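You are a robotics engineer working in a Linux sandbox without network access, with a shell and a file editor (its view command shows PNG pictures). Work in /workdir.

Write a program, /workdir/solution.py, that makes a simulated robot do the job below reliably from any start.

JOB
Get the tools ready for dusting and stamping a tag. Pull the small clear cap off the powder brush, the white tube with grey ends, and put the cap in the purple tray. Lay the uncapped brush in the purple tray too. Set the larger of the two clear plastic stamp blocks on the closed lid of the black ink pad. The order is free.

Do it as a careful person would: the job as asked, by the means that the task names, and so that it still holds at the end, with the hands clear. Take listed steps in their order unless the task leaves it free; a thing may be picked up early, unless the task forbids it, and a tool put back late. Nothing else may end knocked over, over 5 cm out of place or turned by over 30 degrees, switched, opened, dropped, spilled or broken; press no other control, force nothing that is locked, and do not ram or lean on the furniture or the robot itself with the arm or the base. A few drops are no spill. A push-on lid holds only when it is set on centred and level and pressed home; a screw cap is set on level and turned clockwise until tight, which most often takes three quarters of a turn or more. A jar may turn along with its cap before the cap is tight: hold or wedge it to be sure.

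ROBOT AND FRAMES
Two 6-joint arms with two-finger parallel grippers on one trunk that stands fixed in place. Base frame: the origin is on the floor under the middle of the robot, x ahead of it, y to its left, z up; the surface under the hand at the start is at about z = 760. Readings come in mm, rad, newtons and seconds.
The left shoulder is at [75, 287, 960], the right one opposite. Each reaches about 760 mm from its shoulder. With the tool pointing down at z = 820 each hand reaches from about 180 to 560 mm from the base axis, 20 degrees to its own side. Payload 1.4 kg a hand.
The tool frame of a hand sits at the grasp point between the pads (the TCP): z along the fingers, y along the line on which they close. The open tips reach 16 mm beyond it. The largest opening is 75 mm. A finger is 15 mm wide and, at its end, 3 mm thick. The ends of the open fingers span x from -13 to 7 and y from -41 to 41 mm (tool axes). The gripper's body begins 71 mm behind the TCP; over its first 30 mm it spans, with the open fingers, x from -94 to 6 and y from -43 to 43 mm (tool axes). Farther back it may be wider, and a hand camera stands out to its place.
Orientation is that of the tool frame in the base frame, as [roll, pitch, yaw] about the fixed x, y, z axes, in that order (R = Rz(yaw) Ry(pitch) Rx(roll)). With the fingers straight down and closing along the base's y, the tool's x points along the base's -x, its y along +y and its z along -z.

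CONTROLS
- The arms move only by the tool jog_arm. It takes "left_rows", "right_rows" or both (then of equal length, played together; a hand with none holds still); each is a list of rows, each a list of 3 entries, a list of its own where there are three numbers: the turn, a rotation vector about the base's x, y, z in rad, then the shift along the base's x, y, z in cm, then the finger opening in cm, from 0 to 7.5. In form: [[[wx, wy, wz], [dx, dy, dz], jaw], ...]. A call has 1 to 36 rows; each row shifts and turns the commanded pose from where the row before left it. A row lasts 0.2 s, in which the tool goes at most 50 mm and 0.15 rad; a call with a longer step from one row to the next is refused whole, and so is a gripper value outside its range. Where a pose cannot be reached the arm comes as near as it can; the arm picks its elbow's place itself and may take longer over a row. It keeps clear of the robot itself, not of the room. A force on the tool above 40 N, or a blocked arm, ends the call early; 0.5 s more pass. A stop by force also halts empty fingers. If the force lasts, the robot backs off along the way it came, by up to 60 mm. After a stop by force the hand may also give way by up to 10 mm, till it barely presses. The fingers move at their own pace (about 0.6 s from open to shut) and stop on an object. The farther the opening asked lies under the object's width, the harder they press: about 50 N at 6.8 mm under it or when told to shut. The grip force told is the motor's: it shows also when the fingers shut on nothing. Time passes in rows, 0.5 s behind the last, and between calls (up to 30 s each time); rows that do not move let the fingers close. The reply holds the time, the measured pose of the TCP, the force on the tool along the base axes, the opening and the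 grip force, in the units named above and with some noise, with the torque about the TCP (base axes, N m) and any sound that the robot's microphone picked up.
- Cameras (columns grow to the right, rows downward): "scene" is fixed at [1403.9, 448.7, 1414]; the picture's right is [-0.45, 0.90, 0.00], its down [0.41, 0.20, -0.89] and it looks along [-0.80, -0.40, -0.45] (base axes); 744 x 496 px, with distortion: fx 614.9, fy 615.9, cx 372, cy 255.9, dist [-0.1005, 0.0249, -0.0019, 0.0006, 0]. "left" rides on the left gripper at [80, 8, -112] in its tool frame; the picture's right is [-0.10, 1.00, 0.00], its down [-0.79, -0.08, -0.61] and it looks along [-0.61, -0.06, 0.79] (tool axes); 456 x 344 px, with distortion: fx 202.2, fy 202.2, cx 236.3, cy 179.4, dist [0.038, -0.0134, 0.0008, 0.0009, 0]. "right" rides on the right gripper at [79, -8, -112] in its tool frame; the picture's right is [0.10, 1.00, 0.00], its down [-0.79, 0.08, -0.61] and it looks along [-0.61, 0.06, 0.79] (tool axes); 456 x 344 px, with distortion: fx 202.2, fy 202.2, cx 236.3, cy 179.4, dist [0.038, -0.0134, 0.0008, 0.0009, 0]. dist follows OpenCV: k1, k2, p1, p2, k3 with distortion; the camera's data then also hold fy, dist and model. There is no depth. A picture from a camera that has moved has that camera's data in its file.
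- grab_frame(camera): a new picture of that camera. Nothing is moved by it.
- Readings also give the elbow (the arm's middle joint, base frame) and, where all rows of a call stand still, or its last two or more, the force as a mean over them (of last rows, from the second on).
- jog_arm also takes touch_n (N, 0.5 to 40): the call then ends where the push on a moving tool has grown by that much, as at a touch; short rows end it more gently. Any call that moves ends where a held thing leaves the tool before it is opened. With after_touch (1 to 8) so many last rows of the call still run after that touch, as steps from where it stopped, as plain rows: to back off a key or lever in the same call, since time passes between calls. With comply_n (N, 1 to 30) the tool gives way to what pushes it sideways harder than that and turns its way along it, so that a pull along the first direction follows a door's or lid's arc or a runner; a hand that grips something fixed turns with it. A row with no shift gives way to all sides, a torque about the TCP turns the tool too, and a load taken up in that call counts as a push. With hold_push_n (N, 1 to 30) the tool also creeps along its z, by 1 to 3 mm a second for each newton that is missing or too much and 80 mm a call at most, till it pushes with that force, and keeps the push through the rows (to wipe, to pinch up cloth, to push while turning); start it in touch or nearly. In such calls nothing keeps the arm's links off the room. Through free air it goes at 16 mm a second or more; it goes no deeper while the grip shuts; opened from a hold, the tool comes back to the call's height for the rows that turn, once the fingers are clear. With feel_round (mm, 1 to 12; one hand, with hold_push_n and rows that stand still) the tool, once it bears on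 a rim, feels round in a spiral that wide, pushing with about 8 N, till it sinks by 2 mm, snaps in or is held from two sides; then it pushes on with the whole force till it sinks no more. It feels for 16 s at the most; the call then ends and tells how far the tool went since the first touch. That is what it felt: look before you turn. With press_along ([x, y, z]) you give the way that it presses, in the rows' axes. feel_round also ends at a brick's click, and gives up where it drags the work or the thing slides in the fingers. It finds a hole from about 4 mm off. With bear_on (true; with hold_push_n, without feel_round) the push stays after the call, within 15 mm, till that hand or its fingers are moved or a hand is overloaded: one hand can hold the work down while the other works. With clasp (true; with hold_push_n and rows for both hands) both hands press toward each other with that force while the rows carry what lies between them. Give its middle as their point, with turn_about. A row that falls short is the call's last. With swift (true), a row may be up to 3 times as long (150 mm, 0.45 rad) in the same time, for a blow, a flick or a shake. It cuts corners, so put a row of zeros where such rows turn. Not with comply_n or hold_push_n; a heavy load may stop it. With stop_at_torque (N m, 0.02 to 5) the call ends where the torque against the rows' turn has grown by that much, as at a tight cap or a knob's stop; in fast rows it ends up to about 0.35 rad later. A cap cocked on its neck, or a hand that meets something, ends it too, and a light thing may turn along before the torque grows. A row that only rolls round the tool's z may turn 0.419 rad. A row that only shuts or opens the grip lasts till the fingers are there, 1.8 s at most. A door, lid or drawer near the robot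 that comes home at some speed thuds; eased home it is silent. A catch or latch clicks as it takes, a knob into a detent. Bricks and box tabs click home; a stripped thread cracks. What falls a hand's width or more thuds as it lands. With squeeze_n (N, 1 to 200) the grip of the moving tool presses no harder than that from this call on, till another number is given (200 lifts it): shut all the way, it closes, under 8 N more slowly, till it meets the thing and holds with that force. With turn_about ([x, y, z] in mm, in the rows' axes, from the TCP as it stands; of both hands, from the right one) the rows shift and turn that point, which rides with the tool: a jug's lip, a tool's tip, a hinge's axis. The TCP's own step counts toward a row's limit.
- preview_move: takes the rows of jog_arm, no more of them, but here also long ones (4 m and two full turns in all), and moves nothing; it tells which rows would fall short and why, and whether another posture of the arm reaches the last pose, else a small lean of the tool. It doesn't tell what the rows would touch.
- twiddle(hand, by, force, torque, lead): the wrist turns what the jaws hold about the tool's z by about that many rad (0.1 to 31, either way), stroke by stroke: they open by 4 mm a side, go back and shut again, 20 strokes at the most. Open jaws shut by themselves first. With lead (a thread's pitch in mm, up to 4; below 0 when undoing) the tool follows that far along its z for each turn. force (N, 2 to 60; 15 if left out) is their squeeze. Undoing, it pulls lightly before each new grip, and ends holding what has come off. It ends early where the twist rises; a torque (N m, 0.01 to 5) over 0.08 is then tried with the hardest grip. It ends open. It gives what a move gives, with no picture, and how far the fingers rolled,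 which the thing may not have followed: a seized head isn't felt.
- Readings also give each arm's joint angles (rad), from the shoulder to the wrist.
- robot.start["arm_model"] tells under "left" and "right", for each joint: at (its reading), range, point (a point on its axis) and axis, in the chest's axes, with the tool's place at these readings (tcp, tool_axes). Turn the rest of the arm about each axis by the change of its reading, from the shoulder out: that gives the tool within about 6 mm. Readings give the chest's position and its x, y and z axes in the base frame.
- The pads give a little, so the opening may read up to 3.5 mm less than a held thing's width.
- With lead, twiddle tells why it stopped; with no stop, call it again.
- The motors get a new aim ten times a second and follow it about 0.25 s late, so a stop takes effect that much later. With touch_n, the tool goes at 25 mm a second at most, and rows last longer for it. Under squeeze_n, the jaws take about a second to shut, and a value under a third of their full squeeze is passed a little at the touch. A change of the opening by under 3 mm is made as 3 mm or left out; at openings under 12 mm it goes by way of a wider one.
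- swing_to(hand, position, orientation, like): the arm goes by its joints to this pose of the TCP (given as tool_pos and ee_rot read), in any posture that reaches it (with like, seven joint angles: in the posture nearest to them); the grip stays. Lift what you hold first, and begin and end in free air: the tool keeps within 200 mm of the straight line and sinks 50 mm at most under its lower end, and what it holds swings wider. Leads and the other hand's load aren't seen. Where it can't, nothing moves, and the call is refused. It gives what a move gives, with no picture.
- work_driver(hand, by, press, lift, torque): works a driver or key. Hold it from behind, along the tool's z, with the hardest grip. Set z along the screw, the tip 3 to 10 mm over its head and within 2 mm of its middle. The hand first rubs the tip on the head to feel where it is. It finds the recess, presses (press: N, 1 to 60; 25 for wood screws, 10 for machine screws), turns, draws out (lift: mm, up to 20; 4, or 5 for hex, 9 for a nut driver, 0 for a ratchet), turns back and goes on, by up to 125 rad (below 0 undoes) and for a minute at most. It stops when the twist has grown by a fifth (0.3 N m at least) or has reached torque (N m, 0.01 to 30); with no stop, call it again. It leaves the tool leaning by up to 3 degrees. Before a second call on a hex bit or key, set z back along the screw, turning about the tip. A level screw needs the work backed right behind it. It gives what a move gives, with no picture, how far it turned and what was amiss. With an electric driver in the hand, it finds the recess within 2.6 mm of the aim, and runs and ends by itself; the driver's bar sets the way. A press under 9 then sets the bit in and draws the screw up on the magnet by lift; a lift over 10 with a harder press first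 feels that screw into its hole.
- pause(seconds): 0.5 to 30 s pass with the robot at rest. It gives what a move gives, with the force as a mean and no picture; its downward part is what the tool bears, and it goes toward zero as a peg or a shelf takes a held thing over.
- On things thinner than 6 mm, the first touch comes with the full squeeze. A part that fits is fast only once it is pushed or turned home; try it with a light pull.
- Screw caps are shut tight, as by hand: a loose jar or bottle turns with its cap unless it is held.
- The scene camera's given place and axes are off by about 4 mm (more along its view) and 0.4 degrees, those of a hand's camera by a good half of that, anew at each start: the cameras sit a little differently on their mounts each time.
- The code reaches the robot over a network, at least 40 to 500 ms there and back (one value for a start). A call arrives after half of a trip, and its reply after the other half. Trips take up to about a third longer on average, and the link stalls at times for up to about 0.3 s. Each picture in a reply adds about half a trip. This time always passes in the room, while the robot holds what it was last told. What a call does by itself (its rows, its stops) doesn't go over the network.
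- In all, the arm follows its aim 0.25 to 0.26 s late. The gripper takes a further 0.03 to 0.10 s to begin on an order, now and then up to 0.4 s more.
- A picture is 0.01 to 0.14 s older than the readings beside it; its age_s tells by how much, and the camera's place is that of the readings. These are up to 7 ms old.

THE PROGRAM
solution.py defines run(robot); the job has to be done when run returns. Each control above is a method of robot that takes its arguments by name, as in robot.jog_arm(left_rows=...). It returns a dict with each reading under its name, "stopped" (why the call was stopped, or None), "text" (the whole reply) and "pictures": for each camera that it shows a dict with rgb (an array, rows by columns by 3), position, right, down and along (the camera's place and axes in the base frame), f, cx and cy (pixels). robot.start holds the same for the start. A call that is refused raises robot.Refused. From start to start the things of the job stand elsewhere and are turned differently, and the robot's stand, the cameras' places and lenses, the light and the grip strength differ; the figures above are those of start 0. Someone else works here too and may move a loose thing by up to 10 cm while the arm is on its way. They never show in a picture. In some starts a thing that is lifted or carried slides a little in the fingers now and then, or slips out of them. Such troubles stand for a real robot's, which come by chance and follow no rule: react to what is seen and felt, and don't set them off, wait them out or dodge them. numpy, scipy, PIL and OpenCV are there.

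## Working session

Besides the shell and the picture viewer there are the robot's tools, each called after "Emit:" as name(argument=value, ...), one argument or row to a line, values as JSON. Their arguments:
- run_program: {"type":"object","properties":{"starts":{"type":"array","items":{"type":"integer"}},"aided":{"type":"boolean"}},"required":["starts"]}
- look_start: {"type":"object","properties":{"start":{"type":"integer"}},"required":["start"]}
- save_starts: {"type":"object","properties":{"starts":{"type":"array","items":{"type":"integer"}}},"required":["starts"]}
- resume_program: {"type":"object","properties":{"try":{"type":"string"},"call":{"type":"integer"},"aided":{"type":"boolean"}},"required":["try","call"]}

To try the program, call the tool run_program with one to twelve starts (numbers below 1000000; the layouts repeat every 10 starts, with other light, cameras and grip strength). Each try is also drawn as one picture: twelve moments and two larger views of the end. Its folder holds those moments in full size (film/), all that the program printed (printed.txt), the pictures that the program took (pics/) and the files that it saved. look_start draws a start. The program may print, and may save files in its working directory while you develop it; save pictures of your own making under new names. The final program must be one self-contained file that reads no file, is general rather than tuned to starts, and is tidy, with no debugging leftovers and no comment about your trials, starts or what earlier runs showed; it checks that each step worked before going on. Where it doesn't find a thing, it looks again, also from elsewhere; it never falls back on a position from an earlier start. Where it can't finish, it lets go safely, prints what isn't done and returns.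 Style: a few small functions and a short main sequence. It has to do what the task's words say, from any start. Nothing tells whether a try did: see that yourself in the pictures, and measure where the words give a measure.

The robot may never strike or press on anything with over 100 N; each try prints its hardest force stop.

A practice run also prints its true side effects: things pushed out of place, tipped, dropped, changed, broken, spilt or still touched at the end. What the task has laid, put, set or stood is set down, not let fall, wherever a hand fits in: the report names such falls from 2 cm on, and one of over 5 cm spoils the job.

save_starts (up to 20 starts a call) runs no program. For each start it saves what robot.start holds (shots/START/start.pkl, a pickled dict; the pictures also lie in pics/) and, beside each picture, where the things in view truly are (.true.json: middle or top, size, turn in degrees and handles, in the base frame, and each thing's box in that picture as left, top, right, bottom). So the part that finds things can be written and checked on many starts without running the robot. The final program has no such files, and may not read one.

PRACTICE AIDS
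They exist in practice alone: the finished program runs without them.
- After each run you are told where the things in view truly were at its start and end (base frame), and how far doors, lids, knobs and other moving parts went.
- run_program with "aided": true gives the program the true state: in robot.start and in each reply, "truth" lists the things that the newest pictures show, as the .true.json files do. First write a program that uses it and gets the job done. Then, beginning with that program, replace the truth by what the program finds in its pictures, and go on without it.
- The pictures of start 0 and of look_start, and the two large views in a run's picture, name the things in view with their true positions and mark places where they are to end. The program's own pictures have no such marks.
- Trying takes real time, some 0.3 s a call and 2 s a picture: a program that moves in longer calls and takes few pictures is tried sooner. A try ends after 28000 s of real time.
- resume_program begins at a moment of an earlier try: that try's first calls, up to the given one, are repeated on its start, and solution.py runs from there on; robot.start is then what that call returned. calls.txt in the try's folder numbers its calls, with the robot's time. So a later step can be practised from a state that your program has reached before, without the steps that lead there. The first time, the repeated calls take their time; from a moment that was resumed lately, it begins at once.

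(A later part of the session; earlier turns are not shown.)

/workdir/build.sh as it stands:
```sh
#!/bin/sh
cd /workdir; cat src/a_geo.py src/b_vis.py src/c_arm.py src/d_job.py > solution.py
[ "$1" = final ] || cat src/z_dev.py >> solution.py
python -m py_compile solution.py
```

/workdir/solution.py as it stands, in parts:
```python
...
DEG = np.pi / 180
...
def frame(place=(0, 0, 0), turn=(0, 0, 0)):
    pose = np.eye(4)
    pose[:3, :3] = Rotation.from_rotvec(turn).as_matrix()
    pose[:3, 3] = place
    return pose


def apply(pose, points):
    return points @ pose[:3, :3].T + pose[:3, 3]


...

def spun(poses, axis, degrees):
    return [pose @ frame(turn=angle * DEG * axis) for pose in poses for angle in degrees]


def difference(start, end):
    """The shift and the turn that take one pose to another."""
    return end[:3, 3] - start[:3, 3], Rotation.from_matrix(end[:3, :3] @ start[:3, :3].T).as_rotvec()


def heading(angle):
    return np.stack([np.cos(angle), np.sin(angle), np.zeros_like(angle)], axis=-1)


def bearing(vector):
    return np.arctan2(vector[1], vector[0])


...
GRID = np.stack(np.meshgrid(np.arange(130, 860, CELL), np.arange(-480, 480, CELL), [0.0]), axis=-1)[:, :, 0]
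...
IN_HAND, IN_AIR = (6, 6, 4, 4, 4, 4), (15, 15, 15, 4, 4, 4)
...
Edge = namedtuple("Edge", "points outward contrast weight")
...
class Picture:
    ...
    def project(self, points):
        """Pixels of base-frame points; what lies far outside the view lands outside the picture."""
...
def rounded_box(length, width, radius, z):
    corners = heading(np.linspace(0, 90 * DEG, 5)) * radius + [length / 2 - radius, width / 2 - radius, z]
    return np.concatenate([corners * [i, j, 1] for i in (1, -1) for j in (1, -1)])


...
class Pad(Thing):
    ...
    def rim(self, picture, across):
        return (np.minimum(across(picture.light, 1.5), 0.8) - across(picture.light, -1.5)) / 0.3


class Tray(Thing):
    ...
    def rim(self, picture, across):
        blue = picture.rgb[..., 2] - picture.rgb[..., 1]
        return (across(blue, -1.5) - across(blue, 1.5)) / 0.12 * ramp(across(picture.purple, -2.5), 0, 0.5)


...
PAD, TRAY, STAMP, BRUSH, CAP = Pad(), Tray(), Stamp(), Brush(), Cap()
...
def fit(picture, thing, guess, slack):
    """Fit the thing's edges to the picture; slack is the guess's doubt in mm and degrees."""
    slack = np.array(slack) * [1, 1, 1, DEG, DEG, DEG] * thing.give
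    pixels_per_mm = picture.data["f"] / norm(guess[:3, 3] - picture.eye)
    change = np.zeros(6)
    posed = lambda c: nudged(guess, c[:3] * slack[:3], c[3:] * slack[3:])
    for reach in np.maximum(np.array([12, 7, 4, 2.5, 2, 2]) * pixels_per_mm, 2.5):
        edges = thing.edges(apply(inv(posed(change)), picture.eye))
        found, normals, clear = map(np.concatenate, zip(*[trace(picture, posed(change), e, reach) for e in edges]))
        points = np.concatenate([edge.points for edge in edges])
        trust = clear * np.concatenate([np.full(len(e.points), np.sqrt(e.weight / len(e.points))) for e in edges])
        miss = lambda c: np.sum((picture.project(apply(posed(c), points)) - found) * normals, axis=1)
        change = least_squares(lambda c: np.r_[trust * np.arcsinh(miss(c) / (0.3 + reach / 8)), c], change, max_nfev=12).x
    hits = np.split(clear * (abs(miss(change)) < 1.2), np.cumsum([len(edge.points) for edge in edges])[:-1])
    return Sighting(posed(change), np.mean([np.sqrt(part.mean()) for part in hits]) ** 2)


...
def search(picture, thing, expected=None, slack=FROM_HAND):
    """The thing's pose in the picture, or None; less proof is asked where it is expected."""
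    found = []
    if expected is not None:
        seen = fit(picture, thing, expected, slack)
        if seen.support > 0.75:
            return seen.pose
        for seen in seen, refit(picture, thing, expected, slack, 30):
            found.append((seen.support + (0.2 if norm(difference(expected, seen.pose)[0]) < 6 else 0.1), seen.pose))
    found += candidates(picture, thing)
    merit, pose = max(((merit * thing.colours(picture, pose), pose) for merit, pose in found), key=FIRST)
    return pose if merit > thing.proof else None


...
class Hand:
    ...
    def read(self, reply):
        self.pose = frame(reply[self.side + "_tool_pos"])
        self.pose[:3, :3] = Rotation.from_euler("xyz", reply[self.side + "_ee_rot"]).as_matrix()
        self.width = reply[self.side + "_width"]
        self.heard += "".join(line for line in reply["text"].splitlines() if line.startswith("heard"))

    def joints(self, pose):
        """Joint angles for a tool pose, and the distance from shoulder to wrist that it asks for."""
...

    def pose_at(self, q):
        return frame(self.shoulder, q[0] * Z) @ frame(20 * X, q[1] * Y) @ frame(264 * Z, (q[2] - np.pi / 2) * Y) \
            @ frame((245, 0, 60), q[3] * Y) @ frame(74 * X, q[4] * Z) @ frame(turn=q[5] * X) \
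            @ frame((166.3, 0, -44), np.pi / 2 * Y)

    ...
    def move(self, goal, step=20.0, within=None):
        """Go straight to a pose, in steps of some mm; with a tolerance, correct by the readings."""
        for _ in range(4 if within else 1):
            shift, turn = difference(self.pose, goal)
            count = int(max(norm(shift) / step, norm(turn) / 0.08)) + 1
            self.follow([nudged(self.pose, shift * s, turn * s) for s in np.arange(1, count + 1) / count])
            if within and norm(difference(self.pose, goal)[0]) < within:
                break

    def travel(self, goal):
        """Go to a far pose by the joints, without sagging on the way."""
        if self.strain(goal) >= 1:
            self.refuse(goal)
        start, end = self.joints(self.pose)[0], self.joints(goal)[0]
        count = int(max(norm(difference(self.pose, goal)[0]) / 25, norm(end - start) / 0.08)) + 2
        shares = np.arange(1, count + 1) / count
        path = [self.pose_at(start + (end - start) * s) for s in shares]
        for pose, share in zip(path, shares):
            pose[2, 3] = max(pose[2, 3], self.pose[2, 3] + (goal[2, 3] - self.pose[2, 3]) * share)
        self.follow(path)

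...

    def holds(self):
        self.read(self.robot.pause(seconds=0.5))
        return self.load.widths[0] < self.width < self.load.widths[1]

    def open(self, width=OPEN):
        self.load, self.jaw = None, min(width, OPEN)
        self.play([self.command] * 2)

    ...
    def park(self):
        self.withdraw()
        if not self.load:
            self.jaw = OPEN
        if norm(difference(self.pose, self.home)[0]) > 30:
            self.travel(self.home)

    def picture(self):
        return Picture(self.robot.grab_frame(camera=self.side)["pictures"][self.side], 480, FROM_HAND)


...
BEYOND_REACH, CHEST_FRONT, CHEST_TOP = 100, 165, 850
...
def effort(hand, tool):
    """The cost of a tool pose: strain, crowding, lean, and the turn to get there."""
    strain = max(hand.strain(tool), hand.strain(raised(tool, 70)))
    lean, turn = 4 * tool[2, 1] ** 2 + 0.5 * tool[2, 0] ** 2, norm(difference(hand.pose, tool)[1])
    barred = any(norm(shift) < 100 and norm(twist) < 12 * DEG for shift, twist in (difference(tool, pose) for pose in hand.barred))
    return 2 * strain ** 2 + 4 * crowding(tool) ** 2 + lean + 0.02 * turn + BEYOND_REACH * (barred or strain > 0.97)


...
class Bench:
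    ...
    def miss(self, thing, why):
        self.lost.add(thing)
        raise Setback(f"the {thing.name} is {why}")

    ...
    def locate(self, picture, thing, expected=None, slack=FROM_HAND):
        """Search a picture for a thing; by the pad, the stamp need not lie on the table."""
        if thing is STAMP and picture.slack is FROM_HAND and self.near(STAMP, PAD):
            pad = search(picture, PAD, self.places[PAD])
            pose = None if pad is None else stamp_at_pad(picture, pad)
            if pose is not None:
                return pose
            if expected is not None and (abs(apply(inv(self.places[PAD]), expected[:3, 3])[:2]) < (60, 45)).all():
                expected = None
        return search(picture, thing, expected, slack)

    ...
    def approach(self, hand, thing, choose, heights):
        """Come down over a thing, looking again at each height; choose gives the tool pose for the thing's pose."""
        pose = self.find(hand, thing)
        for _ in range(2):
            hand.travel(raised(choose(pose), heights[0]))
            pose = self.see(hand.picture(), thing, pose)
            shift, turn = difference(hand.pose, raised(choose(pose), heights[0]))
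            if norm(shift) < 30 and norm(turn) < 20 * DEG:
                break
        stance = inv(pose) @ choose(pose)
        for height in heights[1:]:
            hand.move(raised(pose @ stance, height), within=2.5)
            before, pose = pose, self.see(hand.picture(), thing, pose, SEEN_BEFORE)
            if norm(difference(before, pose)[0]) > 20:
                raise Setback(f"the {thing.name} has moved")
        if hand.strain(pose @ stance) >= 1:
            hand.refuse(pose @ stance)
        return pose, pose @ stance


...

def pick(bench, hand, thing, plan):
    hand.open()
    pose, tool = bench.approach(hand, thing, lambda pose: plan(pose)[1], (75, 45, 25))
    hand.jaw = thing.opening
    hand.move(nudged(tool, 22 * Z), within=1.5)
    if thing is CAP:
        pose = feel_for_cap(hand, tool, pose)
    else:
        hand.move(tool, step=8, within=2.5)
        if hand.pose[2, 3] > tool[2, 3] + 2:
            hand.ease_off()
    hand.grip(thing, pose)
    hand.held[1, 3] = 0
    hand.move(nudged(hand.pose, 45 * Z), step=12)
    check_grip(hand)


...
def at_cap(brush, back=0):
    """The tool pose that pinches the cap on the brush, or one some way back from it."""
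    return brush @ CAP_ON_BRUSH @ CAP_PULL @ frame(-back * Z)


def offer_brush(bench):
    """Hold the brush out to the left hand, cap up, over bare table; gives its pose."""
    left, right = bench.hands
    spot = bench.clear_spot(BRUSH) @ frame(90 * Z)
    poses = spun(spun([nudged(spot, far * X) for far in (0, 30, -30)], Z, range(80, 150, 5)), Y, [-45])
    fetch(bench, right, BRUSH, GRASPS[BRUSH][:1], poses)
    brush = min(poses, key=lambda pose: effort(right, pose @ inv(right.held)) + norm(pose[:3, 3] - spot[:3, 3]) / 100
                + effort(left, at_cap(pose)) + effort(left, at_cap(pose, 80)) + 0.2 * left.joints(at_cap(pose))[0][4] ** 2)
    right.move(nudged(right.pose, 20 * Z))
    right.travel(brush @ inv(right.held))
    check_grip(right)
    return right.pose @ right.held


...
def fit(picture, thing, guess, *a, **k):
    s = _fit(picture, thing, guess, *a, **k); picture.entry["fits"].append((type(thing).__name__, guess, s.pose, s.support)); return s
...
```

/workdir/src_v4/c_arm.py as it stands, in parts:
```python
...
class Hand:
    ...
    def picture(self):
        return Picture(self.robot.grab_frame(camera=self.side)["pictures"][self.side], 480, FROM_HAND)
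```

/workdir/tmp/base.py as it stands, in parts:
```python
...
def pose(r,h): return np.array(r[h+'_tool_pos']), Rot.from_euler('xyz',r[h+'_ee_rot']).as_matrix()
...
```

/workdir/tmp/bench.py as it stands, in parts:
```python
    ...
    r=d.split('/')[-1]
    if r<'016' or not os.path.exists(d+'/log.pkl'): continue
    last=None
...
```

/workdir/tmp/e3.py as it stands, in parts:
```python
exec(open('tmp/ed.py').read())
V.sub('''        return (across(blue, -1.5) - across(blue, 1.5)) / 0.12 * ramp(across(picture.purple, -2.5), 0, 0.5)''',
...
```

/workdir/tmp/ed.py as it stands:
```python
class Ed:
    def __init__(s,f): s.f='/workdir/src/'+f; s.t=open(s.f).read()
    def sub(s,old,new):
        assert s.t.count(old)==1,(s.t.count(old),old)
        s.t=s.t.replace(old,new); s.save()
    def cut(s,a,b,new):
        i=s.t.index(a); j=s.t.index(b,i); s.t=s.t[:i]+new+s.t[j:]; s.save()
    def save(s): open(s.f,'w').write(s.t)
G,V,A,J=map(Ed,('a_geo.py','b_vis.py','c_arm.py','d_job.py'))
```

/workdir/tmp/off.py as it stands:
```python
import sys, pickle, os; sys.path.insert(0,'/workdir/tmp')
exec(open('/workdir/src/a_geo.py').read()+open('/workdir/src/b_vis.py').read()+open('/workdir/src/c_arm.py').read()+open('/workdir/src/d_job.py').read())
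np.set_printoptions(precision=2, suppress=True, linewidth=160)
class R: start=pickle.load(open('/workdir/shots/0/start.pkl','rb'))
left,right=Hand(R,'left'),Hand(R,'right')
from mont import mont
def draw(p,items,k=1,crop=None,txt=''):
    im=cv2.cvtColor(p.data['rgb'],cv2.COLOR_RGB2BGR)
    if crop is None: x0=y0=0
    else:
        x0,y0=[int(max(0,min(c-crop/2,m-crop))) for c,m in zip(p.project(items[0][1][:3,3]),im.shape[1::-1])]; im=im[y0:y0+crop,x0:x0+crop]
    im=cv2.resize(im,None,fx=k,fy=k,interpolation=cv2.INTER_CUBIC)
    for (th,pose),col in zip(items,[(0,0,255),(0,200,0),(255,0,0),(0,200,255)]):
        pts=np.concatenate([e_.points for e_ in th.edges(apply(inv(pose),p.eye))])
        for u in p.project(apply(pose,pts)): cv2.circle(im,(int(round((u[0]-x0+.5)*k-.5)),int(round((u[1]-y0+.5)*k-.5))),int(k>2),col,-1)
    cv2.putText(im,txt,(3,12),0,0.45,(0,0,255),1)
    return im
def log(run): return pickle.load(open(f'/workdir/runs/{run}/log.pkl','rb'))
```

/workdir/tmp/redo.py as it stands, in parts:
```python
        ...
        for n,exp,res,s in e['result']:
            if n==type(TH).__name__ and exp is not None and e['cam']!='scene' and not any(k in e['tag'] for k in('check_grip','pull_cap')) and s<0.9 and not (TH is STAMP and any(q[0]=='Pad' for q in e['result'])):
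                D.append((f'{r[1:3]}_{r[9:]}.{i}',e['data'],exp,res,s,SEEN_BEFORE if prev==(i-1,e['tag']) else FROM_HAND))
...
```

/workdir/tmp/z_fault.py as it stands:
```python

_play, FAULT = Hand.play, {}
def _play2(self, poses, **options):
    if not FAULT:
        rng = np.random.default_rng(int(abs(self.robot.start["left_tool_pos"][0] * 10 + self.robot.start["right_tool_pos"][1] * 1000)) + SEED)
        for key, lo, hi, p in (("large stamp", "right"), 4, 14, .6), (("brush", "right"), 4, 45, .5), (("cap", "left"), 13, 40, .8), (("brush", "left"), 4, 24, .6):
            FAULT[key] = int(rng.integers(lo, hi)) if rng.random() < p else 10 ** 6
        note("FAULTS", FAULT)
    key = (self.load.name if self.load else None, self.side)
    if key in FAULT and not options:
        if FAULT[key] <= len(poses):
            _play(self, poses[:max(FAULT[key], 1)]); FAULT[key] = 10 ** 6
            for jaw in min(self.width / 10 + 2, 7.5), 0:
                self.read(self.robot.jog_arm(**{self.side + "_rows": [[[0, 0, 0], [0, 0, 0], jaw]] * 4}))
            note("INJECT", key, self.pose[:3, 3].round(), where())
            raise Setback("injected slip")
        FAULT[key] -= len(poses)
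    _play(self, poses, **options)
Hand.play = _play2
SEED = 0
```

View /workdir/tmp/m0.png

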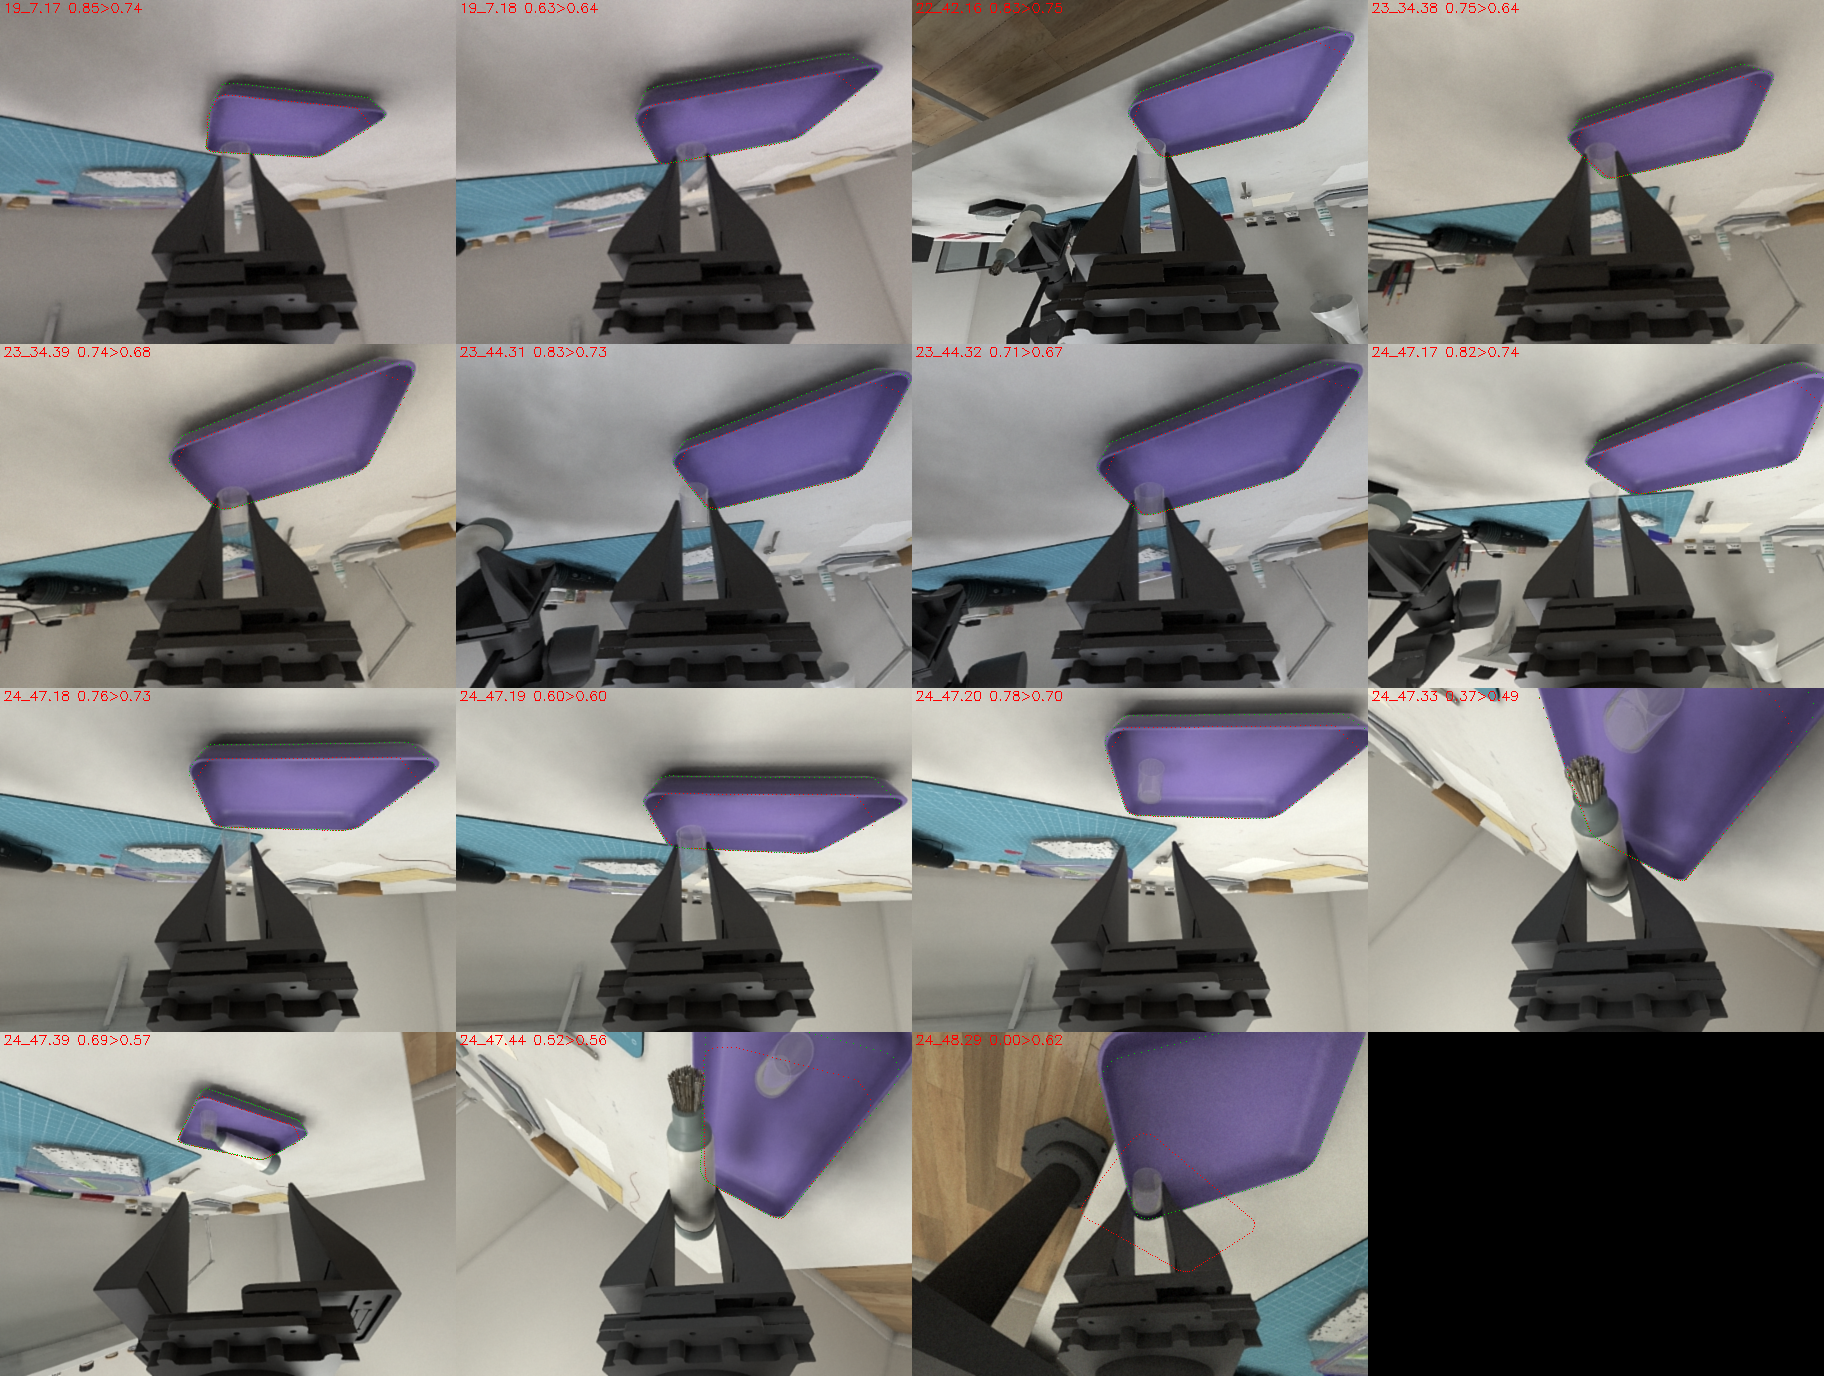

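```bash
cd /workdir && export OMP_NUM_THREADS=1; sed -i 's/and s<0.9 and/and s<0.75 and/' tmp/redo.py; for t in PAD STAMP BRUSH CAP; do echo $t; python tmp/redo.py $t 021; cp tmp/m0.png tmp/m_$t.png; done
```

```text
PAD
23_34.10 exp [ 361. -102.  768.] old None new [ 360. -105.  760.] 0.00 0.61
23_34.12 exp [ 361. -102.  768.] old [ 382. -108.  735.] new [ 359. -106.  765.] 0.45 0.65
19 sup old [0.37 0.42 0.44 0.52] new [0.65 0.65 0.69 0.73]
STAMP
34 sup old [0.   0.46 0.59 0.65] new [0.   0.43 0.58 0.63]
BRUSH
22_44.19 exp [ 401. -322.  776.] old [ 396. -313.  794.] new None 0.44 0.00
22_44.20 exp [ 396. -313.  794.] old [ 395. -308.  793.] new None 0.45 0.00
22_44.21 exp [ 395. -308.  793.] old [ 393. -306.  789.] new None 0.41 0.00
23_43.42 exp [538. 168. 776.] old None new [536. 168. 782.] 0.00 0.92
23 sup old [0.32 0.42 0.49 0.61] new [0.   0.06 0.47 0.62]
CAP
22_43.33 exp [326. -25. 717.] old [325. -23. 715.] new [321. -26. 726.] 0.68 0.80
22_43.37 exp [304. -37. 777.] old [319. -21. 761.] new [312. -32. 777.] 0.48 0.47
22_43.40 exp [325. -21. 717.] old [329. -21. 714.] new [335. -19. 698.] 0.71 0.90
24_48.26 exp [471. 197. 771.] old [470. 197. 771.] new [465. 188. 754.] 0.61 0.72
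50 sup old [0.4  0.42 0.48 0.58] new [0.39 0.41 0.45 0.54]
```

```bash
cd /workdir && export OMP_NUM_THREADS=1; sed -i "s/if r<'016' or/if r<'020' or r=='024_start48' or/" tmp/bench.py; for t in PAD STAMP BRUSH CAP; do echo $t; timeout 280 python tmp/bench.py $t 8; cp tmp/m0.png tmp/m_$t.png; done
```

```text
PAD
scene pos 140 [0.   0.   0.   0.76 0.83] miss 20 | neg 140 [0.   0.24 0.31 0.31] false 0 t 0.7
hand pos 13 [0.58 0.59 0.61 0.71 0.74] miss 0 | neg 82 [0.16 0.23 0.26 0.39] false 0 t 0.7
STAMP
scene pos 100 [0.   0.73 0.77 0.82 0.86] miss 1 | neg 140 [0.23 0.32 0.35 0.37] false 0 t 0.6
hand pos 21 [0.   0.   0.   0.4  0.56] miss 9 | neg 82 [0.16 0.26 0.37 0.46] false 0 t 0.6
BRUSH
scene pos 120 [0.   0.   0.38 0.58 0.66] miss 16 | neg 140 [0.3  0.42 0.46 0.52] false 1 t 2.1
hand pos 28 [0.   0.   0.   0.   0.65] miss 13 | neg 82 [0.3  0.44 0.54 0.58] false 3 t 2.1
CAP
scene pos 17 [0.   0.   0.   0.   0.23] miss 11 | neg 95 [0.18 0.43 0.64 0.79] false 11 t 0.7
hand pos 156 [0.   0.14 0.29 0.37 0.47] miss 58 | neg 291 [0.12 0.31 0.4  0.54] false 5 t 0.6
```

View /workdir/tmp/m_STAMP.png

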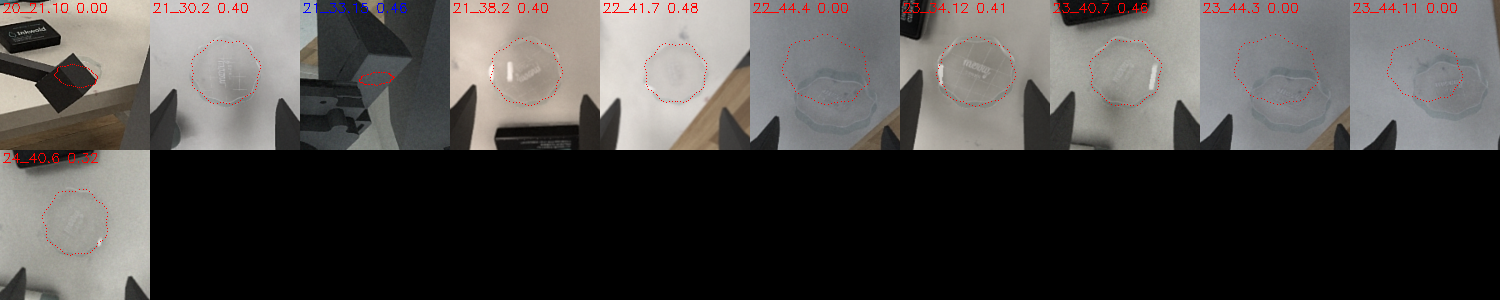

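View /workdir/tmp/m_BRUSH.png

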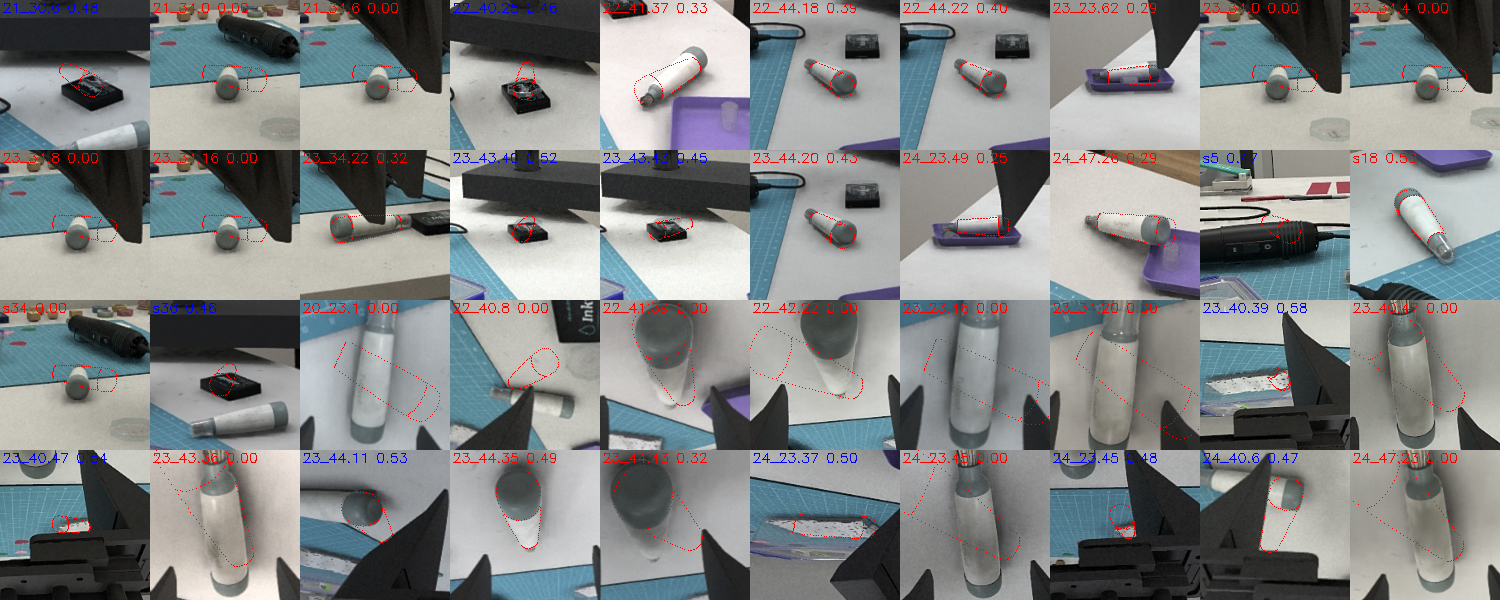

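View /workdir/tmp/m_CAP.png

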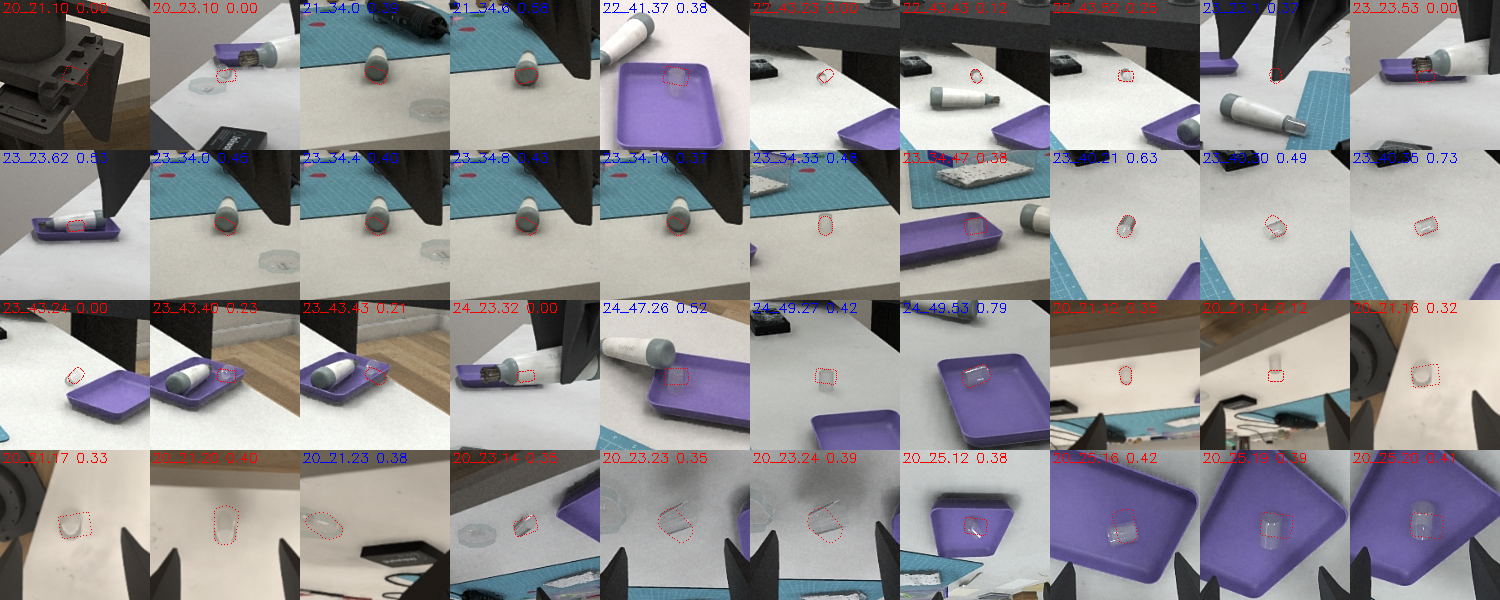

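```bash
cd /workdir && sed -i 's/\[self.side\], 480, FROM_HAND)/[self.side], 420, FROM_HAND)/' src/c_arm.py && ./build.sh final && awk 'length>120{print FILENAME": "FNR": "length": "$0}' src/[a-d]*.py; python -m pyflakes solution.py 2>&1 | head; wc solution.py
```

```text
src/b_vis.py: 169: 122:         return [Edge(heading(angles) * (self.radius - 1.5 * np.cos(8 * angles))[:, None], heading(angles), self.wall, 30)]
src/b_vis.py: 297: 122:         change = least_squares(lambda c: np.r_[trust * np.arcsinh(miss(c) / (0.3 + reach / 8)), c], change, max_nfev=12).x
src/b_vis.py: 313: 122:             line = lambda offset: picture.project(shifts[:, None] + apply(pose, edge.points + offset * edge.outward)[::2])
src/b_vis.py: 363: 121:     fits = [fit(picture, STAMP, pose, IN_HAND) for pose in spun([pad @ frame(spots[best], turns[best])], Z, (0, 15, 30))]
src/c_arm.py: 46: 121:         return np.array([bearing(wrist), np.pi / 2 - upper, upper - fore, pitch + fore, np.arcsin(z @ side), roll]), span
src/d_job.py: 57: 131:     barred = any(norm(shift) < 100 and norm(twist) < 12 * DEG for shift, twist in (difference(tool, pose) for pose in hand.barred))
src/d_job.py: 116: 121:         return {thing, other} <= self.places.keys() and norm(difference(self.places[thing], self.places[other])[0]) < 110
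src/d_job.py: 136: 126:                 cover = [picture.project(apply(pose, rounded_box(*thing.room, 20, z))) for z in (-thing.height, thing.height)]
src/d_job.py: 148: 122:         merit = np.minimum(room, 110) - 0.6 * np.maximum(reach - 500, 0) - np.maximum(CHEST_FRONT + 170 - GRID[..., 0], 0)
src/d_job.py: 164: 126:         points = [hand.shoulder + far * heading(-hand.sign * angle * DEG) for far in (270, 410, 560) for angle in (5, 30, 55)]
src/d_job.py: 190: 121:             if pose is not None and (picture.slack is FROM_HAND or last is None or norm(difference(last, pose)[0]) > 25):
src/d_job.py: 342: 123:                 + effort(left, at_cap(pose)) + effort(left, at_cap(pose, 80)) + 0.2 * left.joints(at_cap(pose))[0][4] ** 2)
python3.13: No module named pyflakes
 1027  6095 47700 solution.py
```

```bash
cd /workdir && cat > tmp/e4.py <<'EOF'
exec(open('tmp/ed.py').read())
V.sub('''        return [Edge(heading(angles) * (self.radius - 1.5 * np.cos(8 * angles))[:, None], heading(angles), self.wall, 30)]''',
'''        radii = self.radius - 1.5 * np.cos(8 * angles)
        return [Edge(heading(angles) * radii[:, None], heading(angles), self.wall, 30)]''')
V.sub('''        change = least_squares(lambda c: np.r_[trust * np.arcsinh(miss(c) / (0.3 + reach / 8)), c], change, max_nfev=12).x''',
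'''        cost = lambda c: np.r_[trust * np.arcsinh(miss(c) / (0.3 + reach / 8)), c]
        change = least_squares(cost, change, max_nfev=12).x''')
V.sub('''            line = lambda offset: picture.project(shifts[:, None] + apply(pose, edge.points + offset * edge.outward)[::2])''',
'''            rim = lambda offset: apply(pose, edge.points + offset * edge.outward)[::2]
            line = lambda offset: picture.project(shifts[:, None] + rim(offset))''')
V.sub('''    fits = [fit(picture, STAMP, pose, IN_HAND) for pose in spun([pad @ frame(spots[best], turns[best])], Z, (0, 15, 30))]
    seen = max(fits, key=lambda seen: seen.support)''','''    starts = spun([pad @ frame(spots[best], turns[best])], Z, (0, 15, 30))
    seen = max((fit(picture, STAMP, pose, IN_HAND) for pose in starts), key=lambda seen: seen.support)''')
V.sub('''    """Fit the thing's edges to the picture; slack is the guess's doubt in mm and degrees."""''',
'''    """Fit the thing's edges to the picture from a guess with this doubt; support is the share that was found."""''')
A.sub('''        return np.array([bearing(wrist), np.pi / 2 - upper, upper - fore, pitch + fore, np.arcsin(z @ side), roll]), span''',
'''        angles = bearing(wrist), np.pi / 2 - upper, upper - fore, pitch + fore, np.arcsin(z @ side), roll
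        return np.array(angles), span''')
A.sub('''    def pose_at(self, q):
''','''    def pose_at(self, q):
        """The tool pose for these joint angles."""
''')
A.sub('''    def holds(self):
''','''    def holds(self):
        """Whether the opening still fits the load."""
''')
G.sub('''def heading(angle):''','''def apart(one, other):
    return norm(one[:3, 3] - other[:3, 3])


def heading(angle):''')
G.sub('''def spun(poses, axis, degrees):
''','''def spun(poses, axis, degrees):
    """Each of the poses turned about its own axis by each of the angles."""
''')
J.sub('''    barred = any(norm(shift) < 100 and norm(twist) < 12 * DEG for shift, twist in (difference(tool, pose) for pose in hand.barred))''',
'''    barred = any(apart(tool, pose) < 100 and norm(difference(tool, pose)[1]) < 12 * DEG for pose in hand.barred)''')
J.sub('''norm(difference(self.places[thing], self.places[other])[0]) < 110''','''apart(self.places[thing], self.places[other]) < 110''')
J.sub('''                cover = [picture.project(apply(pose, rounded_box(*thing.room, 20, z))) for z in (-thing.height, thing.height)]
                cv2.fillConvexPoly(bare, cv2.convexHull(np.concatenate(cover).astype(np.int32)), 1.0)''',
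'''                cover = np.concatenate([rounded_box(*thing.room, 20, z) for z in (-thing.height, thing.height)])
                cv2.fillConvexPoly(bare, cv2.convexHull(picture.project(apply(pose, cover)).astype(np.int32)), 1.0)''')
J.sub('''        merit = np.minimum(room, 110) - 0.6 * np.maximum(reach - 500, 0) - np.maximum(CHEST_FRONT + 170 - GRID[..., 0], 0)''',
'''        cramped = np.maximum(CHEST_FRONT + 170 - GRID[..., 0], 0)
        merit = np.minimum(room, 110) - 0.6 * np.maximum(reach - 500, 0) - cramped''')
J.sub('''        points = [hand.shoulder + far * heading(-hand.sign * angle * DEG) for far in (270, 410, 560) for angle in (5, 30, 55)]''',
'''        points = [hand.shoulder + far * heading(-hand.sign * angle * DEG)
                  for far, angle in product((270, 410, 560), (5, 30, 55))]''')
J.sub('''norm(difference(last, pose)[0]) > 25''','''apart(last, pose) > 25''')
J.sub('''norm(difference(before, pose)[0]) > 20''','''apart(before, pose) > 20''')
J.sub('''    brush = min(poses, key=lambda pose: effort(right, pose @ inv(right.held)) + norm(pose[:3, 3] - spot[:3, 3]) / 100
                + effort(left, at_cap(pose)) + effort(left, at_cap(pose, 80)) + 0.2 * left.joints(at_cap(pose))[0][4] ** 2)
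''','''
    def cost(pose):
        pull = effort(left, at_cap(pose)) + effort(left, at_cap(pose, 80)) + 0.2 * left.joints(at_cap(pose))[0][4] ** 2
        return effort(right, pose @ inv(right.held)) + pull + apart(pose, spot) / 100

    brush = min(poses, key=cost)
''')
J.sub('''        """Search a picture for a thing; by the pad, the stamp need not lie on the table."""''',
'''        """Search a picture for a thing; the stamp may lie on the pad, and the cap is taken to lie on the table."""''')
J.sub('''def pick(bench, hand, thing, plan):
''','''def pick(bench, hand, thing, plan):
    """Come down on a thing by sight, grip it and lift it."""
''')
V.sub('''norm(difference(expected, seen.pose)[0]) < 6''','''apart(expected, seen.pose) < 6''')
A.sub('''            if within and norm(difference(self.pose, goal)[0]) < within:''','''            if within and apart(self.pose, goal) < within:''')
A.sub('''max(norm(difference(self.pose, goal)[0]) / 25,''','''max(apart(self.pose, goal) / 25,''')
A.sub('''norm(difference(self.pose, self.home)[0]) > 30''','''apart(self.pose, self.home) > 30''')
EOF
python tmp/e4.py && ./build.sh final && awk 'length>120{print FILENAME": "FNR": "length}' src/[a-d]*.py; grep -n "norm(difference.*\[0\])" solution.py; rm -rf src_v5; cp -r src src_v5; ./build.sh; sed 's/^SEED = 0/SEED = 5/' tmp/z_fault.py >> solution.py; python -m py_compile solution.py
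```

```text
(no output)
```

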